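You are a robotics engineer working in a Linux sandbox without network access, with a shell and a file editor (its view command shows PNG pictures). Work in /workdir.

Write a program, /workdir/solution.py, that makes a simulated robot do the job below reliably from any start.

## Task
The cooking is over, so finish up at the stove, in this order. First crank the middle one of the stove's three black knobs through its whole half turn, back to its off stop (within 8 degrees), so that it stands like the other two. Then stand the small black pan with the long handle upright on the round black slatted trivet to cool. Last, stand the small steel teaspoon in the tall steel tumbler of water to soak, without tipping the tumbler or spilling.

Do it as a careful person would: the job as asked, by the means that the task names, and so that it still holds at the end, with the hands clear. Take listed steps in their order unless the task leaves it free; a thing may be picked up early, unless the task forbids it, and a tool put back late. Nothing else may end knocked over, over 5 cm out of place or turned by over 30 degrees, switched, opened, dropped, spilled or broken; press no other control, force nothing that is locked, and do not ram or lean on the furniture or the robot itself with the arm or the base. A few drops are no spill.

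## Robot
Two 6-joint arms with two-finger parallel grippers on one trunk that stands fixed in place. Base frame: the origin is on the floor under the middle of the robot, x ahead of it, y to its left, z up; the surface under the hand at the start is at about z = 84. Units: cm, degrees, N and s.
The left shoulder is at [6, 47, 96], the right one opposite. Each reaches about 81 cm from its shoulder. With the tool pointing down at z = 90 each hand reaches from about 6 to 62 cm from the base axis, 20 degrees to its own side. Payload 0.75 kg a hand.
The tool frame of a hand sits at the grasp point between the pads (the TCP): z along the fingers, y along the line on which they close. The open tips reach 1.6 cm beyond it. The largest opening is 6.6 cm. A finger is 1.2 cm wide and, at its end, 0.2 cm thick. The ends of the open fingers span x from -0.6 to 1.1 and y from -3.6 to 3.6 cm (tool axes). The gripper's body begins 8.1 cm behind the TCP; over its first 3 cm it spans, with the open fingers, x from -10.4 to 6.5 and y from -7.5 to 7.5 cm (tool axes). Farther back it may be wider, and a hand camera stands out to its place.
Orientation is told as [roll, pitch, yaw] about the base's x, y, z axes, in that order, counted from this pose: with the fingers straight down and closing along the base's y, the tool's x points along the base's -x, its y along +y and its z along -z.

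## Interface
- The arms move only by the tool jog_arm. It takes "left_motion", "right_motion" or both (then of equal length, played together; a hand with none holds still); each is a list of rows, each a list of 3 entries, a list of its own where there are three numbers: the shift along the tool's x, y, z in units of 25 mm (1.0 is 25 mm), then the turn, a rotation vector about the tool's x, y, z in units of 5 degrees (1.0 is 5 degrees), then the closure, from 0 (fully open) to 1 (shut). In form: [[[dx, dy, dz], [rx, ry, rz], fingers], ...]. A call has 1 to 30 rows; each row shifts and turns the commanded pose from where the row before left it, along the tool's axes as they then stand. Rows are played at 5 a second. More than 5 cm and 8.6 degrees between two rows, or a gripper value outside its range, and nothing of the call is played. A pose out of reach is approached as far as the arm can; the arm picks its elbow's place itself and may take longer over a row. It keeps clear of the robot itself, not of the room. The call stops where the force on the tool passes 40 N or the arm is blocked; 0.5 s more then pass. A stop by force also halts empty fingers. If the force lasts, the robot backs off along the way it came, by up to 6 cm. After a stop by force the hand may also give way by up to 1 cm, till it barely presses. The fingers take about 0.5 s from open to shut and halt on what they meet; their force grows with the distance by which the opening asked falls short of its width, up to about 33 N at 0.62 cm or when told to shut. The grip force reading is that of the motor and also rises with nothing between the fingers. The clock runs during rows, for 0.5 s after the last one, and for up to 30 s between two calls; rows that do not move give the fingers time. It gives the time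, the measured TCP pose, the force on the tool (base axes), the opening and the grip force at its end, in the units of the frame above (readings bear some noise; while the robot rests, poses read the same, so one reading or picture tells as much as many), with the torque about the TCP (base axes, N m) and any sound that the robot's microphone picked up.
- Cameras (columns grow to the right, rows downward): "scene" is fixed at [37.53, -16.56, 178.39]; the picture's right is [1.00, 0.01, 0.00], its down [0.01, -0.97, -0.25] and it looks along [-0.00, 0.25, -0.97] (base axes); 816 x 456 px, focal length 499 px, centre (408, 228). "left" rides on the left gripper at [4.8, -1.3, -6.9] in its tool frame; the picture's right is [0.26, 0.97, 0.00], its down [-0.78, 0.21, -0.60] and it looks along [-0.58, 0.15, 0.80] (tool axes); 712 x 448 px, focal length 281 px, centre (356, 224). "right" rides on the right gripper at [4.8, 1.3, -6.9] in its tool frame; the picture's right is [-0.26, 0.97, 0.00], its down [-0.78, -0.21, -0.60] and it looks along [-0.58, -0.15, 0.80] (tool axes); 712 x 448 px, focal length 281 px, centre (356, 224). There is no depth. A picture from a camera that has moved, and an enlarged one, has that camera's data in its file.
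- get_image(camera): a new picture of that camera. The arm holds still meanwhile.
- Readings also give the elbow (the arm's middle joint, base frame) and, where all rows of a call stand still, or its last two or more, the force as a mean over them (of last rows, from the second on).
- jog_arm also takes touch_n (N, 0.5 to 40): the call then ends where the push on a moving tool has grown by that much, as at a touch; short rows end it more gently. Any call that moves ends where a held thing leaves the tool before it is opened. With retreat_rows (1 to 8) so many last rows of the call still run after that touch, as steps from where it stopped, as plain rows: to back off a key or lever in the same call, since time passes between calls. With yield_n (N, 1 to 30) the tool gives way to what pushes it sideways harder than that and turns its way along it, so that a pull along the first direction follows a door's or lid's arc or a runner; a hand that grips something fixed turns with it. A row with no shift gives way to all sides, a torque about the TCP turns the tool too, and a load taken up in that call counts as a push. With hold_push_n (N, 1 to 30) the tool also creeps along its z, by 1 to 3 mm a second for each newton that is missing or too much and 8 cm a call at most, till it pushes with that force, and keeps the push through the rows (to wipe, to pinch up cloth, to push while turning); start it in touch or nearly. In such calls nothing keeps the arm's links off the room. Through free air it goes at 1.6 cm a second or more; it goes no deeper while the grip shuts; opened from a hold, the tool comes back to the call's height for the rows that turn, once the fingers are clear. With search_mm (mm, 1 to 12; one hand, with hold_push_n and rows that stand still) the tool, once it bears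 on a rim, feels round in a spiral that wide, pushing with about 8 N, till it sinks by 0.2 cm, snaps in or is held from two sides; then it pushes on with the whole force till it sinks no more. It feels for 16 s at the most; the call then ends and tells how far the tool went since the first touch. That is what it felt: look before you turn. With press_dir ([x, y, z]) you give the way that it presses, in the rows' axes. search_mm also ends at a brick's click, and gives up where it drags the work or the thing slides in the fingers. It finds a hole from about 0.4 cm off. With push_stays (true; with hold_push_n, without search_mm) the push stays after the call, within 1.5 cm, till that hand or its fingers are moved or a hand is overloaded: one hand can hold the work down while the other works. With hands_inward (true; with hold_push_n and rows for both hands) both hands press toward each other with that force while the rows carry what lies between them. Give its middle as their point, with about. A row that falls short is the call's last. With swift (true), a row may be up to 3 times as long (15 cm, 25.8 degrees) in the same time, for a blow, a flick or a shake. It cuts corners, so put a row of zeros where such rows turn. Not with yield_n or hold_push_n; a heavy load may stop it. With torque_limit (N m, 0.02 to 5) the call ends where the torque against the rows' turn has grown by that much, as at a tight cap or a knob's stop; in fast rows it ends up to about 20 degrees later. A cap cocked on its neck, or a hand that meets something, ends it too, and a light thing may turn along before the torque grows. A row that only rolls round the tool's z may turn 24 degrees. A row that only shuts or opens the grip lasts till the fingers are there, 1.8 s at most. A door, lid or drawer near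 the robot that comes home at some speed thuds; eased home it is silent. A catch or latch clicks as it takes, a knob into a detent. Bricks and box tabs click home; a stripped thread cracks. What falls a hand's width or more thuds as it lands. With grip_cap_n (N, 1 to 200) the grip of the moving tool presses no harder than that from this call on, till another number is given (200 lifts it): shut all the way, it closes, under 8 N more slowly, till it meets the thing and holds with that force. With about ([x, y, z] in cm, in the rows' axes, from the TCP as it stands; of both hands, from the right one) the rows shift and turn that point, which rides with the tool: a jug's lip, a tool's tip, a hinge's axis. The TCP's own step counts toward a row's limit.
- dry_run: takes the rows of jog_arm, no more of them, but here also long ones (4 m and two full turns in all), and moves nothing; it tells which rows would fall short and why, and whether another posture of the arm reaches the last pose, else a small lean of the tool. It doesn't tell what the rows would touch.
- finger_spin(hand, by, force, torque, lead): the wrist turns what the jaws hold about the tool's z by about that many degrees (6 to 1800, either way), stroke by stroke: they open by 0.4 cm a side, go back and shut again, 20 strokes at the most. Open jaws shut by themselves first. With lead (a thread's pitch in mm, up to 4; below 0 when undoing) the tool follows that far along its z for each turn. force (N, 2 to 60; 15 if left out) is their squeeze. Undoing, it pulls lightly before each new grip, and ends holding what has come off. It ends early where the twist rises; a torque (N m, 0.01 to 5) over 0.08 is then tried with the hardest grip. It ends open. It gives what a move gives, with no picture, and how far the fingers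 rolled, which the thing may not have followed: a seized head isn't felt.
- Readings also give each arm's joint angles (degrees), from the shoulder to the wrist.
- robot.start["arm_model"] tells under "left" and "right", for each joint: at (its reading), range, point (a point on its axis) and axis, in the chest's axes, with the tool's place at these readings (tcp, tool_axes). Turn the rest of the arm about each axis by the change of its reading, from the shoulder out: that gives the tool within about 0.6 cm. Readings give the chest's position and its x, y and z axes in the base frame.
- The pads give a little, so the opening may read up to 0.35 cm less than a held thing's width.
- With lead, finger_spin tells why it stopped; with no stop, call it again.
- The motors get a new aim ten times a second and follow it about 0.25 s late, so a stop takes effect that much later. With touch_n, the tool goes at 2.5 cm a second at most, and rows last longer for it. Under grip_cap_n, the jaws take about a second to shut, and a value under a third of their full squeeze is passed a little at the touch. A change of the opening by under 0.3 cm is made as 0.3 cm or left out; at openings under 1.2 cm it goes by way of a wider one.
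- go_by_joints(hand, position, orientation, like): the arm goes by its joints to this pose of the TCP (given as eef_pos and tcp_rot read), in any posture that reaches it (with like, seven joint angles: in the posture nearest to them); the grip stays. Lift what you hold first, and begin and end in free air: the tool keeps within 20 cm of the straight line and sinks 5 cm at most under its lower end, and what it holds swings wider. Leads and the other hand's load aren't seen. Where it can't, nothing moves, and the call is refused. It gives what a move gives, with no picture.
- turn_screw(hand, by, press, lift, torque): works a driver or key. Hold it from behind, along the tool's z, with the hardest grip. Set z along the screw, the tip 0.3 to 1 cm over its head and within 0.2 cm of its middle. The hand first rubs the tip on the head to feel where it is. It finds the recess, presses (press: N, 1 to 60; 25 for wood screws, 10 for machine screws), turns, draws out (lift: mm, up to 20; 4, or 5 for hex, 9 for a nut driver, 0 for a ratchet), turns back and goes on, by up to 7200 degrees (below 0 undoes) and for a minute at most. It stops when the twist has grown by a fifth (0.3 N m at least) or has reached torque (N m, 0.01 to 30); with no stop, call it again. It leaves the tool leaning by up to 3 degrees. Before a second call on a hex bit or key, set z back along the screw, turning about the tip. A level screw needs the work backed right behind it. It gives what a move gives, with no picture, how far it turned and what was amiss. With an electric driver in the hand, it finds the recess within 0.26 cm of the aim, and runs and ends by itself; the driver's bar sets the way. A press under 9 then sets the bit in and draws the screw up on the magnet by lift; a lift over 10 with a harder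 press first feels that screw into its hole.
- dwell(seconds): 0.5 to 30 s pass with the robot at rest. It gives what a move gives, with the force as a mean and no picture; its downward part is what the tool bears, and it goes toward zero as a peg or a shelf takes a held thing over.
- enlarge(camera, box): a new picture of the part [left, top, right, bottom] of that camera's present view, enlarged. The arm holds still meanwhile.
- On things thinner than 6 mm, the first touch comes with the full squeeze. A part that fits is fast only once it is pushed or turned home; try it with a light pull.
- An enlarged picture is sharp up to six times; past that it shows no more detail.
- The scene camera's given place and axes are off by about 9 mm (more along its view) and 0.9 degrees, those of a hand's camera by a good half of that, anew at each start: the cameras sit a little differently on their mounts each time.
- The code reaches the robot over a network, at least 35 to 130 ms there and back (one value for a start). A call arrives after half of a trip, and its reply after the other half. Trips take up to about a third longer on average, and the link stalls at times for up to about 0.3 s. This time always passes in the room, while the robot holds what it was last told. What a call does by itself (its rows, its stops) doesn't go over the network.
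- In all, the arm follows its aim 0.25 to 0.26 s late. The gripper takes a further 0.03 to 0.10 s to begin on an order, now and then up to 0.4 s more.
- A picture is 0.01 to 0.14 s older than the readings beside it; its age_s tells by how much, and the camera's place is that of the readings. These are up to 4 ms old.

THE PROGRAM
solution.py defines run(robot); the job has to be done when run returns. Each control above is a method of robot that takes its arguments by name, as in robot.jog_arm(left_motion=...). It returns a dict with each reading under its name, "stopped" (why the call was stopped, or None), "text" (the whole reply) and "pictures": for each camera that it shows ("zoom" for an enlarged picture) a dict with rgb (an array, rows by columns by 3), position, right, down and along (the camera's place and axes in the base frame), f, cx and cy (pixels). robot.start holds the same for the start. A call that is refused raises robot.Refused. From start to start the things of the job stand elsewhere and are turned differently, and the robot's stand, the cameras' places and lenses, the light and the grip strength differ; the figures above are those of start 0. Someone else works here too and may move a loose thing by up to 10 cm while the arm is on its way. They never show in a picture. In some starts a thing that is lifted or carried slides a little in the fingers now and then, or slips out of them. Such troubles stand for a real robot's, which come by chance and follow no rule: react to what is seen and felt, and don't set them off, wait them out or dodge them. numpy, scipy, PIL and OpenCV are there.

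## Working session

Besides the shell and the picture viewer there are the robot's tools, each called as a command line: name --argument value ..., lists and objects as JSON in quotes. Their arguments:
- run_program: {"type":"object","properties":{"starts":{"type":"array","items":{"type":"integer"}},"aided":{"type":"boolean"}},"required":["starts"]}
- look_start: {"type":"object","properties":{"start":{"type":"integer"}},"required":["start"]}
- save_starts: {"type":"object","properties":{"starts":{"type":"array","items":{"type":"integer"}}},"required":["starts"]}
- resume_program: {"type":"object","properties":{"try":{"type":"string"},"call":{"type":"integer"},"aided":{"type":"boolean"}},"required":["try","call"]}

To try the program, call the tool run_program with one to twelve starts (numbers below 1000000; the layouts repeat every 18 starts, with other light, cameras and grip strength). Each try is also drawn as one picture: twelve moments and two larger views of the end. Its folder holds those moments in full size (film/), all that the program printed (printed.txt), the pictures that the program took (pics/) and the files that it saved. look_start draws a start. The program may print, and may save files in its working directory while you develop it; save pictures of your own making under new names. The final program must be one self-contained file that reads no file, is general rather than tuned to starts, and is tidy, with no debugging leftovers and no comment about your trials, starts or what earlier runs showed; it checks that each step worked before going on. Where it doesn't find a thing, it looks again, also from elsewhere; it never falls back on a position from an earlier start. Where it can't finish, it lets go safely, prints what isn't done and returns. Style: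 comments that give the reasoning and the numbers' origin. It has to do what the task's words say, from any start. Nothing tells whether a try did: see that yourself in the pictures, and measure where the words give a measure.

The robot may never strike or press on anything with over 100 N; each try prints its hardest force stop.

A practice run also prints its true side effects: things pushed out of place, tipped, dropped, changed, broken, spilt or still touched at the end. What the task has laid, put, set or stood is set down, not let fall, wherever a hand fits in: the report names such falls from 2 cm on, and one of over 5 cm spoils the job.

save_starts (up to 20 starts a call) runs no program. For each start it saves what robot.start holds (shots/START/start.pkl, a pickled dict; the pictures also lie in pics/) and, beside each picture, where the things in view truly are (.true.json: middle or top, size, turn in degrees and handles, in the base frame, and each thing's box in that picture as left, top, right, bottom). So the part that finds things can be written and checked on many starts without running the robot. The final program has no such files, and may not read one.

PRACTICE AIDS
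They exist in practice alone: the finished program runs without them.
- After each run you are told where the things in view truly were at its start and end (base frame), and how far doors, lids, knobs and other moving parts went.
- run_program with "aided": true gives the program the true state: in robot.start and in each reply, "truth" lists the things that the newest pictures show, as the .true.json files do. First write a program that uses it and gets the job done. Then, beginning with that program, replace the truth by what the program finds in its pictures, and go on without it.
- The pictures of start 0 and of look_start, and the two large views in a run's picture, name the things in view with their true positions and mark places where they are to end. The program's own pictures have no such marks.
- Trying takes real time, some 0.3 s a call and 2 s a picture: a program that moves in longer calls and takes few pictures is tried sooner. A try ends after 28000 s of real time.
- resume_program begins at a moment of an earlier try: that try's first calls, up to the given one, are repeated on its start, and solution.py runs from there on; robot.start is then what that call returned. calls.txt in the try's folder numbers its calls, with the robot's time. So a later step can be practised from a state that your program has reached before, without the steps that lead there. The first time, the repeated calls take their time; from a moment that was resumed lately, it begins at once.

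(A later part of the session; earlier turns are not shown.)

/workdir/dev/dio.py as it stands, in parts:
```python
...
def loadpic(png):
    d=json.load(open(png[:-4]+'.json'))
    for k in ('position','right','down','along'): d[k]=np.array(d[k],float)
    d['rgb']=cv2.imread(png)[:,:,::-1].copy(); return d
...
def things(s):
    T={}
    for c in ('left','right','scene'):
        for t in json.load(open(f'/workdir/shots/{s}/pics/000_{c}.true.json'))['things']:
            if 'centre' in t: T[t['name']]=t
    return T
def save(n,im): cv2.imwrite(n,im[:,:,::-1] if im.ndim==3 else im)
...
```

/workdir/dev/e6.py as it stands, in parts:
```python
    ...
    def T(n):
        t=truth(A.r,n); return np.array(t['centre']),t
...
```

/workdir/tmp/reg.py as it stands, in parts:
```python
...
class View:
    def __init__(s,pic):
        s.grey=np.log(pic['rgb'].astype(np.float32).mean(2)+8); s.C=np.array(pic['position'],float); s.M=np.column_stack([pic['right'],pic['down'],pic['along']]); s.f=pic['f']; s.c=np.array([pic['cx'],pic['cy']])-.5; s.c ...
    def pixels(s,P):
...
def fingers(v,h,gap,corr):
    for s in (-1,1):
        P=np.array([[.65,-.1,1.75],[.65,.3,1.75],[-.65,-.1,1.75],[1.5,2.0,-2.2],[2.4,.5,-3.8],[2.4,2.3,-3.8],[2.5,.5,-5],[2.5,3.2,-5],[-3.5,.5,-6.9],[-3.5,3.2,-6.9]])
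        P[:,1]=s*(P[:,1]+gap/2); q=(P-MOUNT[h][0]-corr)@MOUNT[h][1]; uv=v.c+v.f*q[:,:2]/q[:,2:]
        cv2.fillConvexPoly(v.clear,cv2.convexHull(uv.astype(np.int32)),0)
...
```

View /workdir/tmp/m.png

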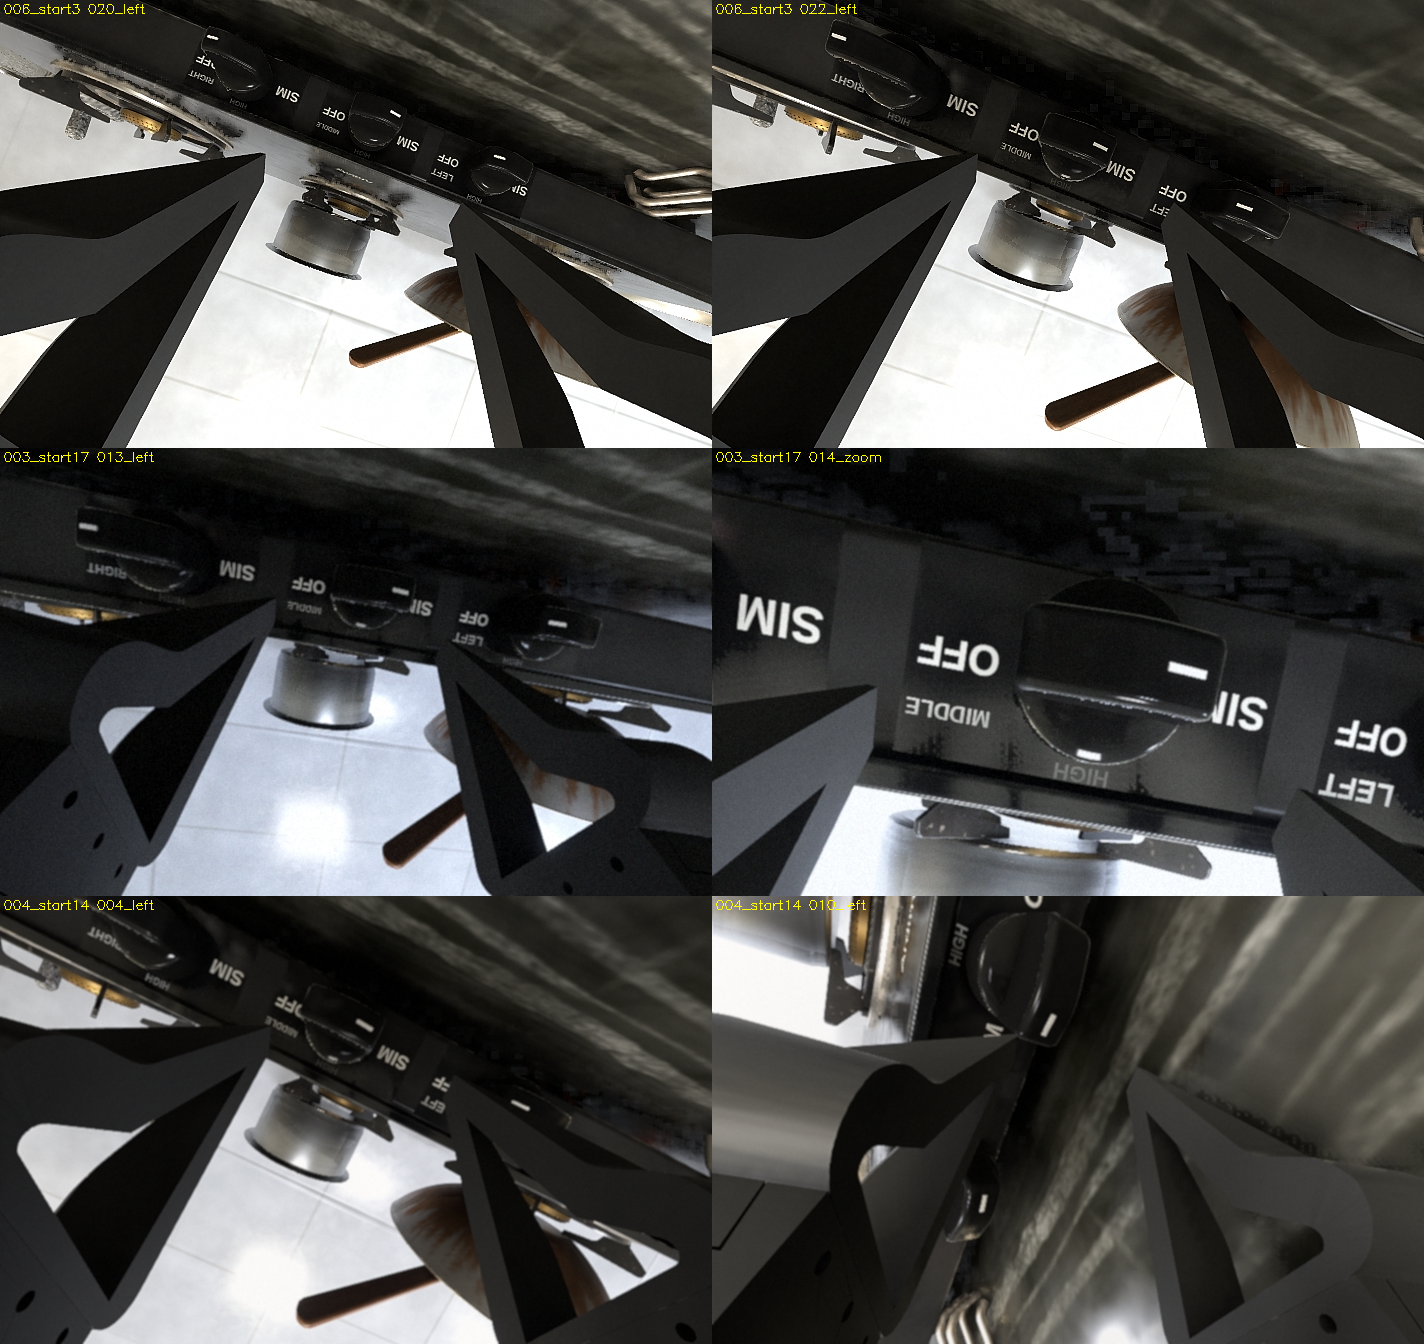

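```bash
cd /workdir && cat > src/a_head.py <<'E'
"""Finish up at the stove: middle knob off, pan onto the trivet, teaspoon into the tumbler.

The arms are soft and their readings are some degrees off, so nothing is done on readings alone.
The scene camera gives a plan of the counter. Each picture of a hand camera is matched to the
counter's grain in that plan, which tells where the hand really is, and the things are found in
the same pictures by their outlines. All places are in the plan's frame (nearly the base frame),
in cm and degrees. The sizes of the things and of the fingers were measured in enlarged pictures.
"""
import itertools

import cv2
import numpy as np
from scipy.ndimage import map_coordinates
from scipy.optimize import least_squares
from scipy.spatial.transform import Rotation

COUNTER = 84.0                     # height of the work surface, from the robot's description
X, Y, UP = np.eye(3)
DOWN = np.diag([-1.0, 1.0, -1.0])  # the tool's axes at roll, pitch and yaw 0


class Trouble(Exception):
    """An attempt cannot go on; the text says why."""


# ---------------------------------------------------------------------------------- geometry

def unit(v):
    return np.asarray(v, float) / np.linalg.norm(v)


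def rotation(vector):
    """The matrix of a rotation vector in degrees (or of a stack of them)."""
    return Rotation.from_rotvec(vector, degrees=True).as_matrix()


def rotation_vector(matrix):
    return Rotation.from_matrix(matrix).as_rotvec(degrees=True)


def heading(azimuth, dip=0.0):
    """The unit vector at this azimuth (from x toward y), pointing dip below the level."""
    a, d = np.radians([azimuth, dip])
    return np.array([np.cos(a) * np.cos(d), np.sin(a) * np.cos(d), -np.sin(d)])


def azimuth_of(v):
    return np.degrees(np.arctan2(v[1], v[0]))


def wrapped(degrees):
    return (degrees + 180) % 360 - 180


def level_distance(a, b):
    return np.linalg.norm((np.asarray(a) - b)[..., :2], axis=-1)


def pointing(azimuth, dip, roll=0.0):
    """Tool axes with the fingers along that heading; at roll 0 the camera is underneath."""
    z, y = heading(azimuth, dip), heading(azimuth + 90)
    return np.column_stack([np.cross(y, z), y, z]) @ rotation(roll * UP)


def circle(centre, radius, count=24):
    return centre + radius * np.array([heading(a) for a in np.arange(count) * 360 / count])


def climb(score, mean, spread, samples, rounds):
    """The best point of a bumpy score(points, round): sample, keep the best, narrow down."""
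    random = np.random.default_rng(0)
    covariance = np.diag(np.square(spread))
    for index in range(rounds):
        points = random.multivariate_normal(mean, covariance, samples)
        best = points[np.argsort(-score(points, index))[:samples // 15]]
        mean, covariance = best.mean(0), 0.8 * np.cov(best.T) + 0.2 * covariance
    return mean


E
cat > src/b_kin.py <<'E'
# -------------------------------------------------------------------------------- kinematics

# From robot.start["arm_model"]: shoulder to elbow, elbow to wrist, wrist to TCP, and the angle
# by which the elbow stands off the upper arm's axis. The third of the seven joints stays at 0.
UPPER_ARM, FOREARM, HAND, ELBOW_OFFSET = 30.59, 30.0, 20.0, 11.25
JOINT_RANGE = np.array([[-175, -104, 2, -175, -105, -175], [175, 70, 178, 175, 126, 175]])
SIDES = {"left": 1, "right": -1}


def shoulder(side):
    return np.array([6.0, 47.0 * SIDES[side], 96.0])


def stretch(side, place, axes):
    """How far the wrist is from the shoulder; the straight arm has 60.6 cm."""
    return np.linalg.norm(place - HAND * axes[:, 2] - shoulder(side))


def joints_for(side, place, axes):
    """The six joint angles for a pose, with the elbow up and the wrist bent the positive way."""
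    wrist = place - HAND * axes[:, 2] - shoulder(side)
    span = min(np.linalg.norm(wrist), UPPER_ARM + FOREARM - 1e-3)
    line = np.degrees(np.arctan2(np.hypot(wrist[0], wrist[1]), wrist[2]))
    upper, fore = (np.degrees(np.arccos((a * a + span * span - b * b) / (2 * a * span)))
                   for a, b in ((UPPER_ARM, FOREARM), (FOREARM, UPPER_ARM)))
    swing, lift = azimuth_of(wrist), line - upper - ELBOW_OFFSET
    forearm = rotation(swing * UP) @ rotation((line + fore) * Y)
    twist, bend, roll = Rotation.from_matrix(forearm.T @ axes).as_euler("ZYZ", degrees=True)
    mirror = -SIDES[side]
    return np.array([mirror * swing, lift, line + fore - lift, mirror * twist, bend, mirror * roll])


def pose_for(side, joints):
    swing, lift, elbow, twist, bend, roll = joints
    mirror = -SIDES[side]
    plane = rotation(mirror * swing * UP)
    upper, fore = plane @ rotation((lift + ELBOW_OFFSET) * Y), plane @ rotation((lift + elbow) * Y)
    axes = fore @ Rotation.from_euler("ZYZ", [mirror * twist, bend, mirror * roll], degrees=True).as_matrix()
    return shoulder(side) + UPPER_ARM * upper[:, 2] + FOREARM * fore[:, 2] + HAND * axes[:, 2], axes


def strain(side, place, axes):
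    """0 for a comfortable pose, 1 or more for one that is not to be used.

    A nearly straight elbow shows its friction as a force that stops calls, a nearly straight
    wrist whirls its two rolling joints, and every joint needs room for corrections.
    """
    joints = joints_for(side, place, axes)
    room = np.minimum(joints - JOINT_RANGE[0], JOINT_RANGE[1] - joints).min()
    return max(0, (stretch(side, place, axes) - 55) / 4, (25 - joints[4]) / 15, (16 - room) / 10)


E
cat > src/c_view.py <<'E'
# ---------------------------------------------------------------------------------- pictures

def blur(image, sigma):
    return cv2.GaussianBlur(image, (0, 0), sigma)


def masked_blur(image, valid, sigma):
    weight = valid.astype(np.float32)
    return blur(image * weight, sigma) / (blur(weight, sigma) + 1e-4)


class View:
    """A picture with its camera. Brightness is kept as a logarithm, so exposure drops out."""

    def __init__(self, picture):
        self.rgb = np.asarray(picture["rgb"], np.float32)
        self.grey = np.log(self.rgb.mean(2) + 8)
        self.clear = np.ones_like(self.grey)
        self.place = np.array(picture["position"], float)
        self.axes = np.column_stack([picture["right"], picture["down"], picture["along"]])
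        self.focal = picture["f"]
        self.centre = np.array([picture["cx"], picture["cy"]]) - 0.5

    def pixels(self, points):
        local = (points - self.place) @ self.axes
        return np.clip(self.centre + self.focal * local[..., :2] / np.maximum(local[..., 2:], 1e-2), -2e4, 2e4)

    def ray(self, pixel):
        return unit(self.axes @ np.append((pixel - self.centre) / self.focal, 1))

    def hide(self, points):
        """Leave out what the hull of these points covers."""
        ahead = points[(points - self.place) @ self.axes[:, 2] > 0.5]
        if len(ahead) > 2:
            cv2.fillConvexPoly(self.clear, cv2.convexHull(self.pixels(ahead).astype(np.int32)), 0)

    def sample(self, points):
        """The brightness at a grid of points, and where it is seen."""
        pixels = self.pixels(points).astype(np.float32)
        return (cv2.remap(self.grey, pixels, None, cv2.INTER_LINEAR),
                cv2.remap(self.clear, pixels, None, cv2.INTER_LINEAR) > 0.99)


def plane_grid(box, height, cell):
    """Points on a level plane; box is (least x, least y, most x, most y), rows run along x."""
    x, y = np.meshgrid(np.arange(box[0], box[2], cell), np.arange(box[1], box[3], cell), indexing="ij")
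    return np.stack([x, y, np.full_like(x, height)], -1)


def mosaic(views, points):
    samples = [view.sample(points) for view in views]
    count = sum(seen.astype(np.float32) for _, seen in samples)
    return sum(grey * seen for grey, seen in samples) / np.maximum(count, 1), count > 0


class Plan:
    """The counter's grain from above, against which the hand cameras find their true pose."""

    BOX = (24, -45, 80, 55)  # the part of the counter that the hands reach
    CELL = 0.125             # about one pixel of a twice enlarged scene picture
    PATCH = 14               # half a patch, in cells: 3.6 cm hold a few streaks of the grain

    def __init__(self, views):
        self.points = plane_grid(self.BOX, COUNTER, self.CELL)
        self.grain = self.grain_of(*mosaic(views, self.points), 0.9)

    @staticmethod
    def grain_of(grey, seen, fineness):
        """Fine detail at even contrast; glare (over 225 of 255) shows no grain."""
        seen = seen & (grey < np.log(225 + 8))
        detail = masked_blur(grey, seen, fineness) - masked_blur(grey, seen, 4)
        contrast = np.sqrt(masked_blur(detail * detail, seen, 8) + 0.02 ** 2)
        return np.tanh(detail / contrast / 1.5) * seen

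    def matches(self, view, reach, fineness):
        """Patches of counter in the view, each with its likeness to the plan at every offset."""
        grey, seen = view.sample(self.points)
        distance = np.linalg.norm(self.points - view.place, axis=-1)
        seen &= (distance < 42) & (view.place[2] - COUNTER > 0.22 * distance)  # farther or flatter is a smear
        grain, half = self.grain_of(grey, seen, fineness), self.PATCH
        cover = cv2.blur((grain * self.grain != 0).astype(np.float32), (2 * half + 1,) * 2)
        cells = np.argwhere(cover[half:-half:half, half:-half:half] > 0.6) * half + half
        cells = cells[np.random.default_rng(0).permutation(len(cells))[:160]]
        padded, surfaces = np.pad(self.grain, reach), []
        for i, j in cells:
            patch = grain[i - half:i + half + 1, j - half:j + half + 1]
            window = padded[i - half:i + half + 1 + 2 * reach, j - half:j + half + 1 + 2 * reach]
            energy = cv2.matchTemplate(window * window, np.ones_like(patch), cv2.TM_CCORR).clip(20)
            likeness = cv2.matchTemplate(window, patch, cv2.TM_CCORR) / np.sqrt(energy * np.sum(patch * patch) + 1e-3)
            surfaces.append(np.maximum(likeness, 0) ** 2)
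        return self.points[cells[:, 0], cells[:, 1]], np.array(surfaces)

    def register(self, view, pivot, cm, degrees):
        """The shift and the turn about pivot that lay the view on the plan, or None.

        cm and degrees say how wrong the view's pose may be. A streak fixes a patch only across
        itself, so no patch is matched alone: the pose is sought that suits all of them at once.
        """
        spread = np.repeat([cm, degrees], 3)
        place, axes, best = view.place, view.axes, np.zeros(6)
        for narrowing in (1, 0.35, 0.12):
            reach = int(narrowing * 2 * (cm + 25 * np.radians(degrees)) / self.CELL) + 3
            points, surfaces = self.matches(view, reach, 1.3 if narrowing == 1 else 0.9)
            if len(points) < 10:
                break
            rays = (points - view.place) @ view.axes

            def likeness(poses, stack):
                turns = rotation(poses[:, 3:])
                eyes = (pivot + poses[:, :3] + turns @ (place - pivot))[:, None]
                ways = rays @ (turns @ axes).transpose(0, 2, 1)
                hits = eyes[..., :2] + ways[..., :2] * (COUNTER - eyes[..., 2:]) / np.minimum(ways[..., 2:], -1e-3)
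                rows, columns = np.moveaxis((hits - points[:, :2]) / self.CELL + reach, -1, 0)
                patches = np.broadcast_to(np.arange(len(points)), rows.shape)
                return map_coordinates(stack, [patches, rows, columns], order=1)

            def score(poses, index):
                smear = reach / 12 * 0.7 ** index
                stack = np.array([blur(s, smear) for s in surfaces]) if smear > 0.5 else surfaces
                return likeness(poses, stack).sum(1) - 0.15 * np.square(poses / spread).sum(1)

            best = climb(score, best, spread * narrowing, 1500 if narrowing == 1 else 450, 14)
            turn = rotation(best[3:])
            view.place, view.axes = pivot + best[:3] + turn @ (place - pivot), turn @ axes
        else:
            fits = likeness(best[None], surfaces)[0]
            self.quality = len(fits), fits.mean(), (fits > 0.3).sum()
            if (fits > 0.3).sum() >= max(6, 0.2 * len(fits)):
                return best[:3], turn
        view.place, view.axes = place, axes
        return None


E
cat > src/d_arm.py <<'E'
# ------------------------------------------------------------------------------------- an arm

OPENING = 6.6  # the largest gap between the fingers
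TIP = 1.6      # how far the fingertips reach beyond the TCP


def finger_hulls(gap):
    """Corner points (tool axes) round each finger as its camera sees it, with a margin."""
    corners = np.array([[0.65, -0.1, 1.75], [0.65, 0.35, 1.75], [-0.65, -0.1, 1.75], [1.5, 2.0, -2.2],
                        [2.4, 0.5, -3.8], [2.4, 2.3, -3.8], [2.5, 0.5, -5.0], [2.5, 3.2, -5.0],
                        [-3.5, 0.5, -6.9], [-3.5, 3.2, -6.9]]) + Y * gap / 2
    return corners, corners * [1, -1, 1]


def finger_edges(gap):
    """The straight edges (tool axes) that outline the fingertips, each with a point inside."""
    edges = np.array([[[0.51, 0.15, TIP], [1.12, 1.42, TIP - 3]],     # the ridge of the back
                      [[-0.51, 0.0, TIP], [-2.19, 0.46, TIP - 5]],    # the far edge of the pad
                      [[-0.51, 0.0, TIP], [0.51, 0.0, TIP]]]) + Y * gap / 2
    inside = np.array([0.3, 0.2 + gap / 2, 0.0])
    return [(edge * mirror, inside * mirror) for mirror in ([1, 1, 1], [1, -1, 1]) for edge in edges]


class Arm:
    """Moves one hand to poses in the plan's frame, making up for friction and false readings."""

    # By how many degrees each joint trails its command while it falls or rises: first guesses
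    # from the joints' readings, which every free move then refines.
    LAG = np.array([[-0.2, -1.6, -0.45, -0.35, -0.35, -0.35], [0.3, 0.6, 0.65, 0.35, 0.35, 0.35]])

    def __init__(self, robot, side):
        self.robot, self.side, self.reading = robot, side, robot.start
        self.command = self.read_pose()
        self.closure = 0.0
        self.lag = self.LAG.copy()
        # The true pose is the read one shifted, tilted (base axes) and rolled about the fingers.
        self.shift, self.tilt, self.roll = np.zeros(3), np.eye(3), np.eye(3)
        self.last_fix = None      # the pose at which these were last measured
        self.camera_shift = None  # where the camera truly sits, against its given place (tool axes)

    def read_pose(self):
        turn = Rotation.from_euler("xyz", self.reading[self.side + "_tcp_rot"], degrees=True)
        return np.array(self.reading[self.side + "_eef_pos"], float), turn.as_matrix() @ DOWN

    def pose(self):
        place, axes = self.read_pose()
        return place + self.shift, self.tilt @ axes @ self.roll

    def joints(self, place, axes):
        """The joint readings at which the hand truly has this pose."""
        return joints_for(self.side, place - self.shift, self.tilt.T @ axes @ self.roll.T)

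    def strain(self, place, axes):
        return strain(self.side, place - self.shift, self.tilt.T @ axes @ self.roll.T)

    def gap(self):
        return self.reading[self.side + "_finger_gap"]

    def play(self, commands, **options):
        """Send the tool through these commanded poses; False if the robot stopped on the way."""
        rows = []
        for place, axes in commands:
            start, now = self.command
            turn = rotation_vector(now.T @ axes)
            count = int(max(np.linalg.norm(place - start) / 4.8, np.linalg.norm(turn) / 8.3)) + 1  # a row's limits
            for _ in range(count):
                rows.append([(now.T @ (place - start) / count / 2.5).tolist(), (turn / count / 5).tolist(), self.closure])
                now = now @ rotation(turn / count)
            self.command = place, axes
        for first in range(0, len(rows), 30):
            self.reading = self.robot.jog_arm(**{self.side + "_motion": rows[first:first + 30]}, **options)
            if self.reading["stopped"]:
                log(self.side, "STOP", self.reading["stopped"], self.reading[self.side + "_ft_force"])
                self.command = self.read_pose()
                return False
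        return True

    def follow(self, path, learn="friction", **options):
        """Go through the poses of path, each joint commanded ahead by its lag.

        A joint sticks as long as its command lies between its two lags, so the command leads it
        on the side to which it moves and returns to the middle at the end, where nothing creeps.
        What a joint still misses then goes into that lag; with learn="load" into both, as a
        weight shifts both alike; with learn=None, for moves that touch something, into neither.
        """
        now, sense, commands = joints_for(self.side, *self.read_pose()), np.zeros(6), []
        middle, half = self.lag.mean(0), (self.lag[1] - self.lag[0]) / 2
        for pose in path:
            aim = self.joints(*pose)
            moves = np.abs(aim - now) > 0.07
            sense, now = np.where(moves, np.sign(aim - now), sense), np.where(moves, aim, now)
            commands.append(pose_for(self.side, now + middle + sense * half))
        if not self.play(commands + commands[-1:] * 2 + [pose_for(self.side, now + middle)], **options):
            return False
        if learn:
            missing = np.clip(now - joints_for(self.side, *self.read_pose()), -1.2, 1.2)
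            self.lag += 0.85 * missing * (np.abs(sense) if learn == "load" else [sense < 0, sense > 0])
            self.lag = np.clip(self.lag, self.LAG - 2.5, self.LAG + 2.5)
            self.lag[1] = np.maximum(self.lag[1], self.lag[0] + 0.1)
        return True

    def line_to(self, place, axes, step):
        start, now = self.pose()
        turn = rotation_vector(now.T @ axes)
        count = int(max(np.linalg.norm(place - start) / step, np.linalg.norm(turn) / min(7, 4 * step))) + 1
        return [(start + (place - start) * k / count, now @ rotation(turn * k / count)) for k in range(1, count + 1)]

    def move(self, place, axes=None, within=0.5, step=2.0, tries=4, **options):
        """Go straight to a pose, step cm a row, and correct till it is within so many cm."""
        axes = self.pose()[1] if axes is None else axes
        for _ in range(tries):
            free = self.follow(self.line_to(place, axes, step), **options)
            miss = np.linalg.norm(self.pose()[0] - place)
            log(self.side, " move", place, "miss", self.pose()[0] - place, rotation_vector(axes.T @ self.pose()[1]), "lag", self.lag[:, :3].T.ravel(), "F", self.reading[self.side + "_ft_force"])
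            if not free or miss < within:
                return free
        return True

    def swing(self, place, axes):
        """Go by the joints, through free air; this also unwinds the wrist."""
        joints = self.joints(place, axes)
        place, axes = pose_for(self.side, joints)
        self.reading = self.robot.go_by_joints(
            hand=self.side, position=place.tolist(), like=np.insert(joints, 2, 0).tolist(),
            orientation=Rotation.from_matrix(axes @ DOWN).as_euler("xyz", degrees=True).tolist())
        self.command = self.read_pose() if self.reading["stopped"] else (place, axes)
        log(self.side, "swing", self.reading["t"], place, self.read_pose()[0] - place, self.reading["stopped"], self.reading[self.side + "_joint angles"])

    def set_gap(self, gap, **options):
        self.closure = float(np.clip(1 - gap / OPENING, 0, 1))
        return self.play([self.command] * 2, **options)

    def picture(self, box=None):
        """The hand camera's view (box: an enlarged part), placed by the best known pose."""
        if box is None:
            self.reading = self.robot.get_image(camera=self.side)
            view = View(self.reading["pictures"][self.side])
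        else:
            view = View(self.robot.enlarge(camera=self.side, box=box)["pictures"]["zoom"])
        (read_place, read_axes), (place, axes) = self.read_pose(), self.pose()
        seat = read_axes.T @ (view.place - read_place) + (0 if self.camera_shift is None else self.camera_shift)
        view.place, view.axes = place + axes @ seat, axes @ read_axes.T @ view.axes
        for hull in finger_hulls(self.gap()):
            view.hide(place + hull @ axes.T)
        view.clear = cv2.erode(view.clear, np.ones((9, 9) if self.camera_shift is not None else (41, 41)))
        return view

    def find_fingers(self):
        """Measure where the camera sits from the dark, open fingers before a bright wall.

        Its given place is some 5 mm off, which is more than a grip forgives. Its axes are off by
        half a degree, under 1 mm at the fingertips, and are taken as given.
        """
        self.camera_shift = None
        view, (place, axes) = self.picture(), self.pose()
        points, outward = [], []
        for edge, inside in finger_edges(self.gap()):
            first, last = view.pixels(place + edge @ axes.T)
            normal = unit([last[1] - first[1], first[0] - last[0]])
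            normal *= np.sign(normal @ (first - view.pixels(place + axes @ inside)))
            count = 3 + int(4 * np.linalg.norm(edge[1] - edge[0]))
            points += list(place + np.linspace(edge[0], edge[1], count + 2)[1:-1] @ axes.T)
            outward += [normal] * count
        points, outward = np.array(points), np.array(outward)

        def contrast(shifts, index):
            width = max(1.2, 14 * 0.72 ** index)
            pixels, grey = view.pixels(points - (shifts @ axes.T)[:, None]), blur(view.grey, width / 1.5)
            outside, inside = (map_coordinates(grey, np.moveaxis(pixels + side * outward, -1, 0)[::-1], order=1, mode="nearest")
                               for side in (width, -width))
            return np.clip(outside - inside, -0.3, 2.0).mean(1)

        shift = climb(contrast, np.zeros(3), [0.5] * 3, 900, 16)
        log(self.side, "fingers", shift, contrast(shift[None], 16))
        if contrast(shift[None], 16)[0] > 0.5 and np.linalg.norm(shift) < 2:
            self.camera_shift = shift
        return self.camera_shift is not None

    def look(self, plan, hulls=()):
        """Take a picture and learn the true pose from the grain in it; hulls cover raised things."""
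        view, (place, axes) = self.picture(), self.pose()
        clear = view.clear.copy()
        for hull in hulls:
            view.hide(hull)
        cm, degrees = 1.6, 3.2  # the scene camera's and the readings' errors together
        fix = None
        if self.last_fix is not None:  # the errors change slowly with the posture
            way = np.linalg.norm(place - self.last_fix[0]) + np.linalg.norm(rotation_vector(axes.T @ self.last_fix[1])) / 4
            fix = plan.register(view, place, min(0.25 + way / 100, 0.7), min(0.6 + way / 35, 2.0))
        fix = fix or plan.register(view, place, cm, degrees)
        view.clear, view.fixed = clear, fix is not None
        if fix:
            place, axes = place + fix[0], fix[1] @ axes
            read_place, read_axes = self.read_pose()
            self.shift, self.last_fix = place - read_place, (place, axes)
            self.roll = rotation(rotation_vector(read_axes.T @ axes) * UP)
            self.tilt = axes @ self.roll.T @ read_axes.T
        log(self.side, "look", self.reading["t"], "fix", fix and (fix[0], rotation_vector(fix[1])), "shift", self.shift, "tilt", rotation_vector(self.tilt), "roll", rotation_vector(self.roll)[2], getattr(plan, "quality", None))
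        return view


E
cat > dev/dbg.py <<'E'


np.set_printoptions(precision=2, suppress=True, linewidth=250, legacy='1.25')
def log(*a):
    def f(x):
        if isinstance(x,(float,np.floating)): return '%.2f'%x
        if isinstance(x,np.ndarray): return '['+' '.join('%.2f'%v for v in x.ravel())+']'
        if isinstance(x,(tuple,list)): return '('+' '.join(f(v) for v in x)+')'
        return str(x)
    print(*[f(x) for x in a])
def truth(r,name):
    t=r.get('truth') or []
    t=t['things'] if isinstance(t,dict) else t
    return ([x for x in t if x['name']==name and 'centre' in x]+[None])[0]
E
cat > dev/build.sh <<'E'
#!/bin/bash
# build.sh out [extra dev files]
out=$1; shift; cd /workdir; cat src/[a-z]_*.py dev/dbg.py "$@" > $out
E
chmod +x dev/build.sh; dev/build.sh tmp/lib.py
cat > tmp/t1.py <<'E'
import sys,time; sys.path[:0]=['dev','tmp']
from lib import *; import dio, pickle
class Fake:
    def __init__(s,st): s.start=st
    def get_image(s,camera): return s.start
def fake(pic,h,gap):
    M={'left':(np.array([4.78,-1.3,-6.93]),np.array([[.256,-.776,-.577],[.967,.205,.153],[0,-.597,.802]])),'right':(np.array([4.8,1.3,-6.89]),np.array([[-.256,-.776,-.577],[.967,-.205,-.153],[0,-.597,.802]]))}[h]
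    R=Rotation.from_matrix(np.column_stack([pic['right'],pic['down'],pic['along']])@M[1].T).as_matrix(); p=pic['position']-R@M[0]
    return {h+'_eef_pos':p,h+'_tcp_rot':Rotation.from_matrix(R@DOWN).as_euler('xyz',degrees=True),h+'_finger_gap':gap,'pictures':{h:pic},'t':0}
if __name__=='__main__':
    for f,h in (('005_start0/pics/005_left','left'),('005_start0/pics/020_right','right'),('006_start3/pics/014_left','left'),('006_start3/pics/020_left','left')):
        A=Arm(Fake(fake(dio.loadpic('runs/'+f+'.png'),h,6.59)),h); t=time.time(); A.find_fingers(); print(time.time()-t)
    D='runs/006_start3/pics/'
    plan=Plan([View(dio.loadpic(D+'00%d_zoom.png'%i)) for i in (4,5,6,7)])
    for n,gap in ((20,6.6),(22,6.6),(24,6.6),(28,6.6),(32,6.6),(38,6.6),(40,1.4),(44,1.4),(47,1.4),(49,1.4),(58,4.6),(60,4.6),(66,3.3),(69,3.3),(75,3.3),(83,0),(85,0),(92,0),(95,0),(100,0),(102,0),(105,2.6),(107,2.6)):
        A.robot.start=fake(dio.loadpic(D+'%03d_left.png'%n),'left',gap); t=time.time(); A.look(plan); print(n,round(time.time()-t,1),end=' ')
E
python3 tmp/t1.py
```

```text
left fingers [0.07 0.41 0.06] [1.44]
0.22049808502197266
right fingers [-0.82 0.71 0.58] [0.93]
0.16140007972717285
left fingers [-0.24 -0.17 0.33] [1.22]
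0.16148734092712402
left fingers [-0.22 -0.16 0.26] [0.84]
0.1562788486480713
left look 0 fix ([-0.68 1.77 -0.45] [-4.05 1.14 1.25]) shift [-0.68 1.77 -0.45] tilt [-0.73 0.51 -1.15] roll -4.14 (156 0.42 74)
20 0.8 left look 0 fix ([0.14 0.13 -0.01] [0.01 -0.01 0.04]) shift [-0.53 1.90 -0.46] tilt [-0.57 0.48 -1.19] roll -4.32 (110 0.34 47)
22 0.7 left look 0 fix ([0.12 -0.10 0.01] [-0.06 0.02 -0.07]) shift [-0.42 1.80 -0.46] tilt [-0.61 0.50 -1.27] roll -4.33 (80 0.30 29)
24 0.5 left look 0 fix ([-0.54 -0.80 0.77] [0.09 0.17 -1.01]) shift [-0.95 1.00 0.31] tilt [-1.05 1.20 -0.81] roll -2.68 (160 0.46 95)
28 0.8 left look 0 fix ([0.04 0.12 -0.10] [0.07 0.14 0.74]) shift [-0.91 1.12 0.21] tilt [-0.76 1.12 -0.68] roll -3.37 (160 0.30 61)
32 0.8 left look 0 fix ([0.02 -0.02 -0.07] [0.16 -0.17 0.15]) shift [-0.89 1.10 0.14] tilt [-0.59 0.94 -0.54] roll -3.39 (133 0.26 48)
38 0.7 left look 0 fix ([0.00 -0.00 -0.00] [0.02 0.01 -0.00]) shift [-0.89 1.10 0.14] tilt [-0.58 0.95 -0.54] roll -3.38 (97 0.37 50)
40 0.5 left look 0 fix ([0.01 0.02 -0.01] [-0.21 0.09 -0.01]) shift [-0.88 1.11 0.13] tilt [-0.79 1.04 -0.57] roll -3.40 (95 0.41 52)
44 0.5 left look 0 fix ([0.12 0.12 0.08] [0.03 -0.16 0.52]) shift [-0.76 1.23 0.20] tilt [-0.63 0.74 -0.45] roll -3.85 (118 0.52 82)
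47 0.6 left look 0 fix ([0.20 0.16 0.17] [-0.21 -0.31 0.40]) shift [-0.56 1.39 0.37] tilt [-0.73 0.32 -0.36] roll -4.19 (115 0.50 78)
49 0.6 left look 0 fix ([-0.02 0.08 0.07] [0.08 -0.04 0.32]) shift [-0.58 1.47 0.44] tilt [-0.56 0.20 -0.28] roll -4.47 (120 0.29 49)
58 0.7 left look 0 fix ([-0.05 -0.11 0.00] [-0.13 0.20 -0.36]) shift [-0.63 1.36 0.45] tilt [-0.76 0.47 -0.43] roll -4.24 (160 0.31 65)
60 0.8 left look 0 fix ([-0.08 0.30 -0.11] [-1.44 0.00 -1.23]) shift [-0.71 1.66 0.33] tilt [-2.32 0.83 -1.18] roll -3.62 (160 0.49 93)
66 0.8 left look 0 fix ([0.13 0.01 -0.14] [-0.04 0.05 0.05]) shift [-0.58 1.67 0.19] tilt [-2.35 0.85 -1.18] roll -3.68 (160 0.52 103)
69 0.8 left look 0 fix ([-0.02 -0.14 0.01] [0.07 0.17 -0.56]) shift [-0.61 1.53 0.20] tilt [-2.34 1.23 -1.46] roll -3.34 (125 0.43 73)
75 0.6 left look 0 fix ([-0.06 0.05 -0.03] [0.09 -0.09 0.32]) shift [-0.67 1.58 0.17] tilt [-2.22 1.03 -1.28] roll -3.52 (59 0.36 39)
83 0.4 left look 0 fix ([0.01 0.04 0.00] [0.00 0.05 0.06]) shift [-0.66 1.62 0.17] tilt [-2.22 1.10 -1.20] roll -3.49 (71 0.44 47)
85 0.6 left look 0 fix ([0.25 0.39 -0.00] [2.12 -0.05 1.57]) shift [-0.41 2.01 0.17] tilt [0.47 0.46 0.01] roll -4.39 (160 0.60 119)
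92 0.9 left look 0 fix ([-0.32 -0.37 -0.37] [-0.35 -0.44 -1.29]) shift [-0.73 1.64 -0.19] tilt [-0.25 0.40 -1.05] roll -3.81 (117 0.68 98)
95 0.6 left look 0 fix ([0.30 0.03 0.15] [0.17 0.45 0.50]) shift [-0.43 1.68 -0.05] tilt [0.16 0.60 -0.70] roll -4.20 (160 0.61 112)
100 1.0 left look 0 fix ([0.03 0.01 0.09] [0.32 0.18 0.46]) shift [-0.40 1.69 0.05] tilt [0.54 0.72 -0.27] roll -4.29 (160 0.52 95)
102 0.9 left look 0 fix ([0.04 -0.01 0.23] [0.17 0.33 -0.05]) shift [-0.36 1.68 0.27] tilt [0.77 1.00 -0.36] roll -4.38 (160 0.51 92)
105 0.9 left look 0 fix ([-0.02 -0.02 0.05] [0.04 0.05 0.04]) shift [-0.38 1.66 0.33] tilt [0.81 1.04 -0.33] roll -4.38 (160 0.47 83)
107 0.9 
```

```bash
cd /workdir && cat > src/e_knobfind.py <<'E'
# -------------------------------------------------------------------------- seeing the knobs

KNOB_HEIGHT = COUNTER + 4.9
KNOB_PITCH = 11.05                    # from one knob to the next
MARK_RADIUS, MARK_LENGTH = 1.35, 0.8  # the white mark on the front of each knob's flat wing


class Knob:
    """The middle knob: where its axis leaves the wing's front, that axis' azimuth, and the angle
    that is left to the off stop (clockwise; the mark goes from the left over the top)."""

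    def __init__(self, front, azimuth, left):
        self.front, self.azimuth, self.left = front, azimuth, left


def bright_bars(view):
    """Small white bars on a dark ground, as rows of middle and half length in pixels."""
    grey = blur(view.grey, 0.6)
    ground = cv2.morphologyEx(grey, cv2.MORPH_OPEN, np.ones((11, 11)))
    light, peak = np.exp(grey) - np.exp(ground), cv2.dilate(grey, np.ones((9, 9)))
    bright = (light > 0.45 * (np.exp(peak) - np.exp(ground))) & (peak > ground + 0.6) & (view.clear > 0)
    count, labels, boxes, _ = cv2.connectedComponentsWithStats(bright.astype(np.uint8))
    bars = []
    for label in range(1, count):
        left, top, width, height, area = boxes[label]
        if 6 <= area <= 400:
            rows, columns = np.nonzero(labels[top:top + height, left:left + width] == label)
            pixels, weights = np.column_stack([columns + left, rows + top]), light[rows + top, columns + left]
            (narrow, wide), directions = np.linalg.eigh(np.cov(pixels.T, aweights=weights.clip(1e-3), bias=True))
            if wide > 2.5 * narrow and area > 0.7 * 12 * np.sqrt(wide * max(narrow, 0)):  # slim and solid, unlike letters
                bars.append([np.average(pixels, 0, weights), directions[:, 1] * np.sqrt(3 * wide)])
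    return np.reshape(bars, (-1, 2, 2))


def find_knob(view):
    """Fit the three marks in a hand camera's view; None unless all three fit.

    Black knobs on a black panel show nothing else well. The outer two marks give the row's
    place, and the middle one's step out of their line gives its angle to a degree or two.
    """
    def marks(state):
        axes = rotation(state[3] * UP) @ rotation(state[4] * X)
        pointers = np.array([-Y, rotation(-state[5] * X) @ -Y, -Y]) @ axes.T
        middles = state[:3] + np.outer([-KNOB_PITCH, 0, KNOB_PITCH], axes[:, 1]) + MARK_RADIUS * pointers
        pixels = view.pixels(middles)
        return pixels, view.pixels(middles + pointers * MARK_LENGTH / 2) - pixels

    def misfit(state, seen):
        pixels, halves = marks(state)
        lengths = np.linalg.norm(halves, axis=1)
        along = np.abs(np.sum(seen[:, 1] * halves, 1)) / lengths ** 2 - 1
        across = (seen[:, 1, 0] * halves[:, 1] - seen[:, 1, 1] * halves[:, 0]) / lengths ** 2
        priors = [(state[2] - KNOB_HEIGHT) / 0.4, state[3] / 4, state[4] / 0.6]
        return np.concatenate([(pixels - seen[:, 0]).ravel() / 0.6, along / 0.15, across / 0.15, priors])

    bars, fits = bright_bars(view), []
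    rays = np.array([view.ray(bar[0]) for bar in bars])
    for i, j in itertools.permutations(range(len(bars)), 2):
        if not 15 < azimuth_of(rays[j]) - azimuth_of(rays[i]) < 130:
            continue
        depths = np.linalg.solve(np.column_stack([-rays[i, :2], rays[j, :2]]), [0, 2 * KNOB_PITCH])
        outer = view.place + depths[:, None] * rays[[i, j]]
        if depths.min() < 5 or np.abs(outer[:, 2] - KNOB_HEIGHT).max() > 1.8:
            continue
        front = outer.mean(0) + MARK_RADIUS * Y
        for k in np.flatnonzero(np.linalg.norm(np.cross(rays, front - view.place), axis=1) < MARK_RADIUS + 1.5):
            seen = bars[[i, k, j]]
            state = min((np.r_[front, 0, 0, left] for left in range(0, 181, 30)), key=lambda s: np.abs(misfit(s, seen)).sum())
            fits.append(least_squares(misfit, state, args=(seen,), x_scale=[1, 1, 1, 3, 3, 30], max_nfev=15))
    fits = sorted((fit for fit in fits if -12 < fit.x[5] < 192), key=lambda fit: fit.cost)
    log("knob", len(bars), len(fits), [(f.cost, f.x) for f in fits[:2]])
    if fits and fits[0].cost < 12:
        return Knob(fits[0].x[:3], fits[0].x[3], fits[0].x[5])
    return None


E
dev/build.sh tmp/lib.py; cat > tmp/t2.py <<'E'
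from t1 import *
A=Arm(Fake(fake(dio.loadpic('runs/006_start3/pics/014_left.png'),'left',6.59)),'left'); A.find_fingers()
D='runs/006_start3/pics/'
plan=Plan([View(dio.loadpic(D+'00%d_zoom.png'%i)) for i in (4,5,6,7)])
for n,gap in ((0,6.6),(20,6.6),(22,6.6),(24,6.6)):
    A.robot.start=fake(dio.loadpic(D+'%03d_left.png'%n),'left',gap); v=A.look(plan); t=time.time(); find_knob(v); print(time.time()-t)
for f in ('003_start17/pics/011_left','003_start17/pics/013_left'):
    t=time.time(); find_knob(View(dio.loadpic('runs/'+f+'.png'))); print(time.time()-t)
E
python3 tmp/t2.py
```

```text
left fingers [-0.24 -0.17 0.33] [1.22]
left look 0 fix ([-1.35 1.06 0.49] [-1.54 1.55 1.93]) shift [-1.35 1.06 0.49] tilt [-1.58 1.54 0.02] roll -1.91 (160 0.22 48)
knob 114 31 ((54.59 [55.61 24.68 88.55 -3.49 0.03 151.52]) (55.23 [55.76 24.28 89.26 2.75 -0.55 169.44]))
0.6544604301452637
left look 0 fix ([0.63 0.77 -0.84] [-1.08 -0.43 0.07]) shift [-0.72 1.83 -0.34] tilt [-0.79 0.75 -1.29] roll -4.25 (156 0.42 75)
knob 78 237 ((2.01 [69.51 13.27 89.12 -0.06 0.36 179.53]) (5.80 [69.08 13.29 88.98 1.79 -0.33 164.16]))
2.2256572246551514
left look 0 fix ([0.16 0.11 -0.11] [0.17 -0.15 0.38]) shift [-0.56 1.94 -0.45] tilt [-0.45 0.57 -1.00] roll -4.45 (110 0.34 47)
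knob 93 2739 ((1.54 [69.54 13.27 89.03 -0.07 0.14 179.90]) (8.31 [68.66 13.27 88.83 3.84 -0.78 162.09]))
25.785178184509277
left look 0 fix ([0.12 -0.12 0.01] [-0.03 0.00 -0.03]) shift [-0.44 1.82 -0.45] tilt [-0.47 0.57 -1.04] roll -4.46 (80 0.30 29)
knob 92 521 ((18.73 [77.15 5.92 88.94 -6.90 -0.04 -10.22]) (22.32 [68.35 18.45 87.36 -7.01 -0.93 177.76]))
6.32063889503479
knob 88 184 ((7.20 [71.49 12.82 87.89 2.55 -0.37 169.28]) (9.41 [71.43 12.76 88.23 3.17 -1.79 179.89]))
2.490159511566162
knob 102 1557 ((5.79 [71.91 13.23 88.14 2.51 -0.49 167.49]) (7.92 [72.15 13.41 87.87 2.70 0.76 -4.04]))
18.244508504867554
```

```bash
cd /workdir && cat > tmp/t3.py <<'E'
from t1 import *
ims=[]
for f in ('006_start3/pics/020_left','006_start3/pics/022_left','003_start17/pics/011_left','003_start17/pics/013_left'):
    v=View(dio.loadpic('runs/'+f+'.png')); im=cv2.resize(v.rgb.astype(np.uint8),None,fx=2,fy=2)
    for b in bright_bars(v):
        a,c=((b[0]+s*b[1]+.5)*2 for s in (1,-1)); cv2.line(im,tuple(a.astype(int)),tuple(c.astype(int)),(255,0,0),1)
    ims.append(im[:480,150:1250])
dio.save('tmp/m.png',np.vstack([np.hstack(ims[:2]),np.hstack(ims[2:])]))
E
python3 tmp/t3.py
```

```text
(no output)
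```

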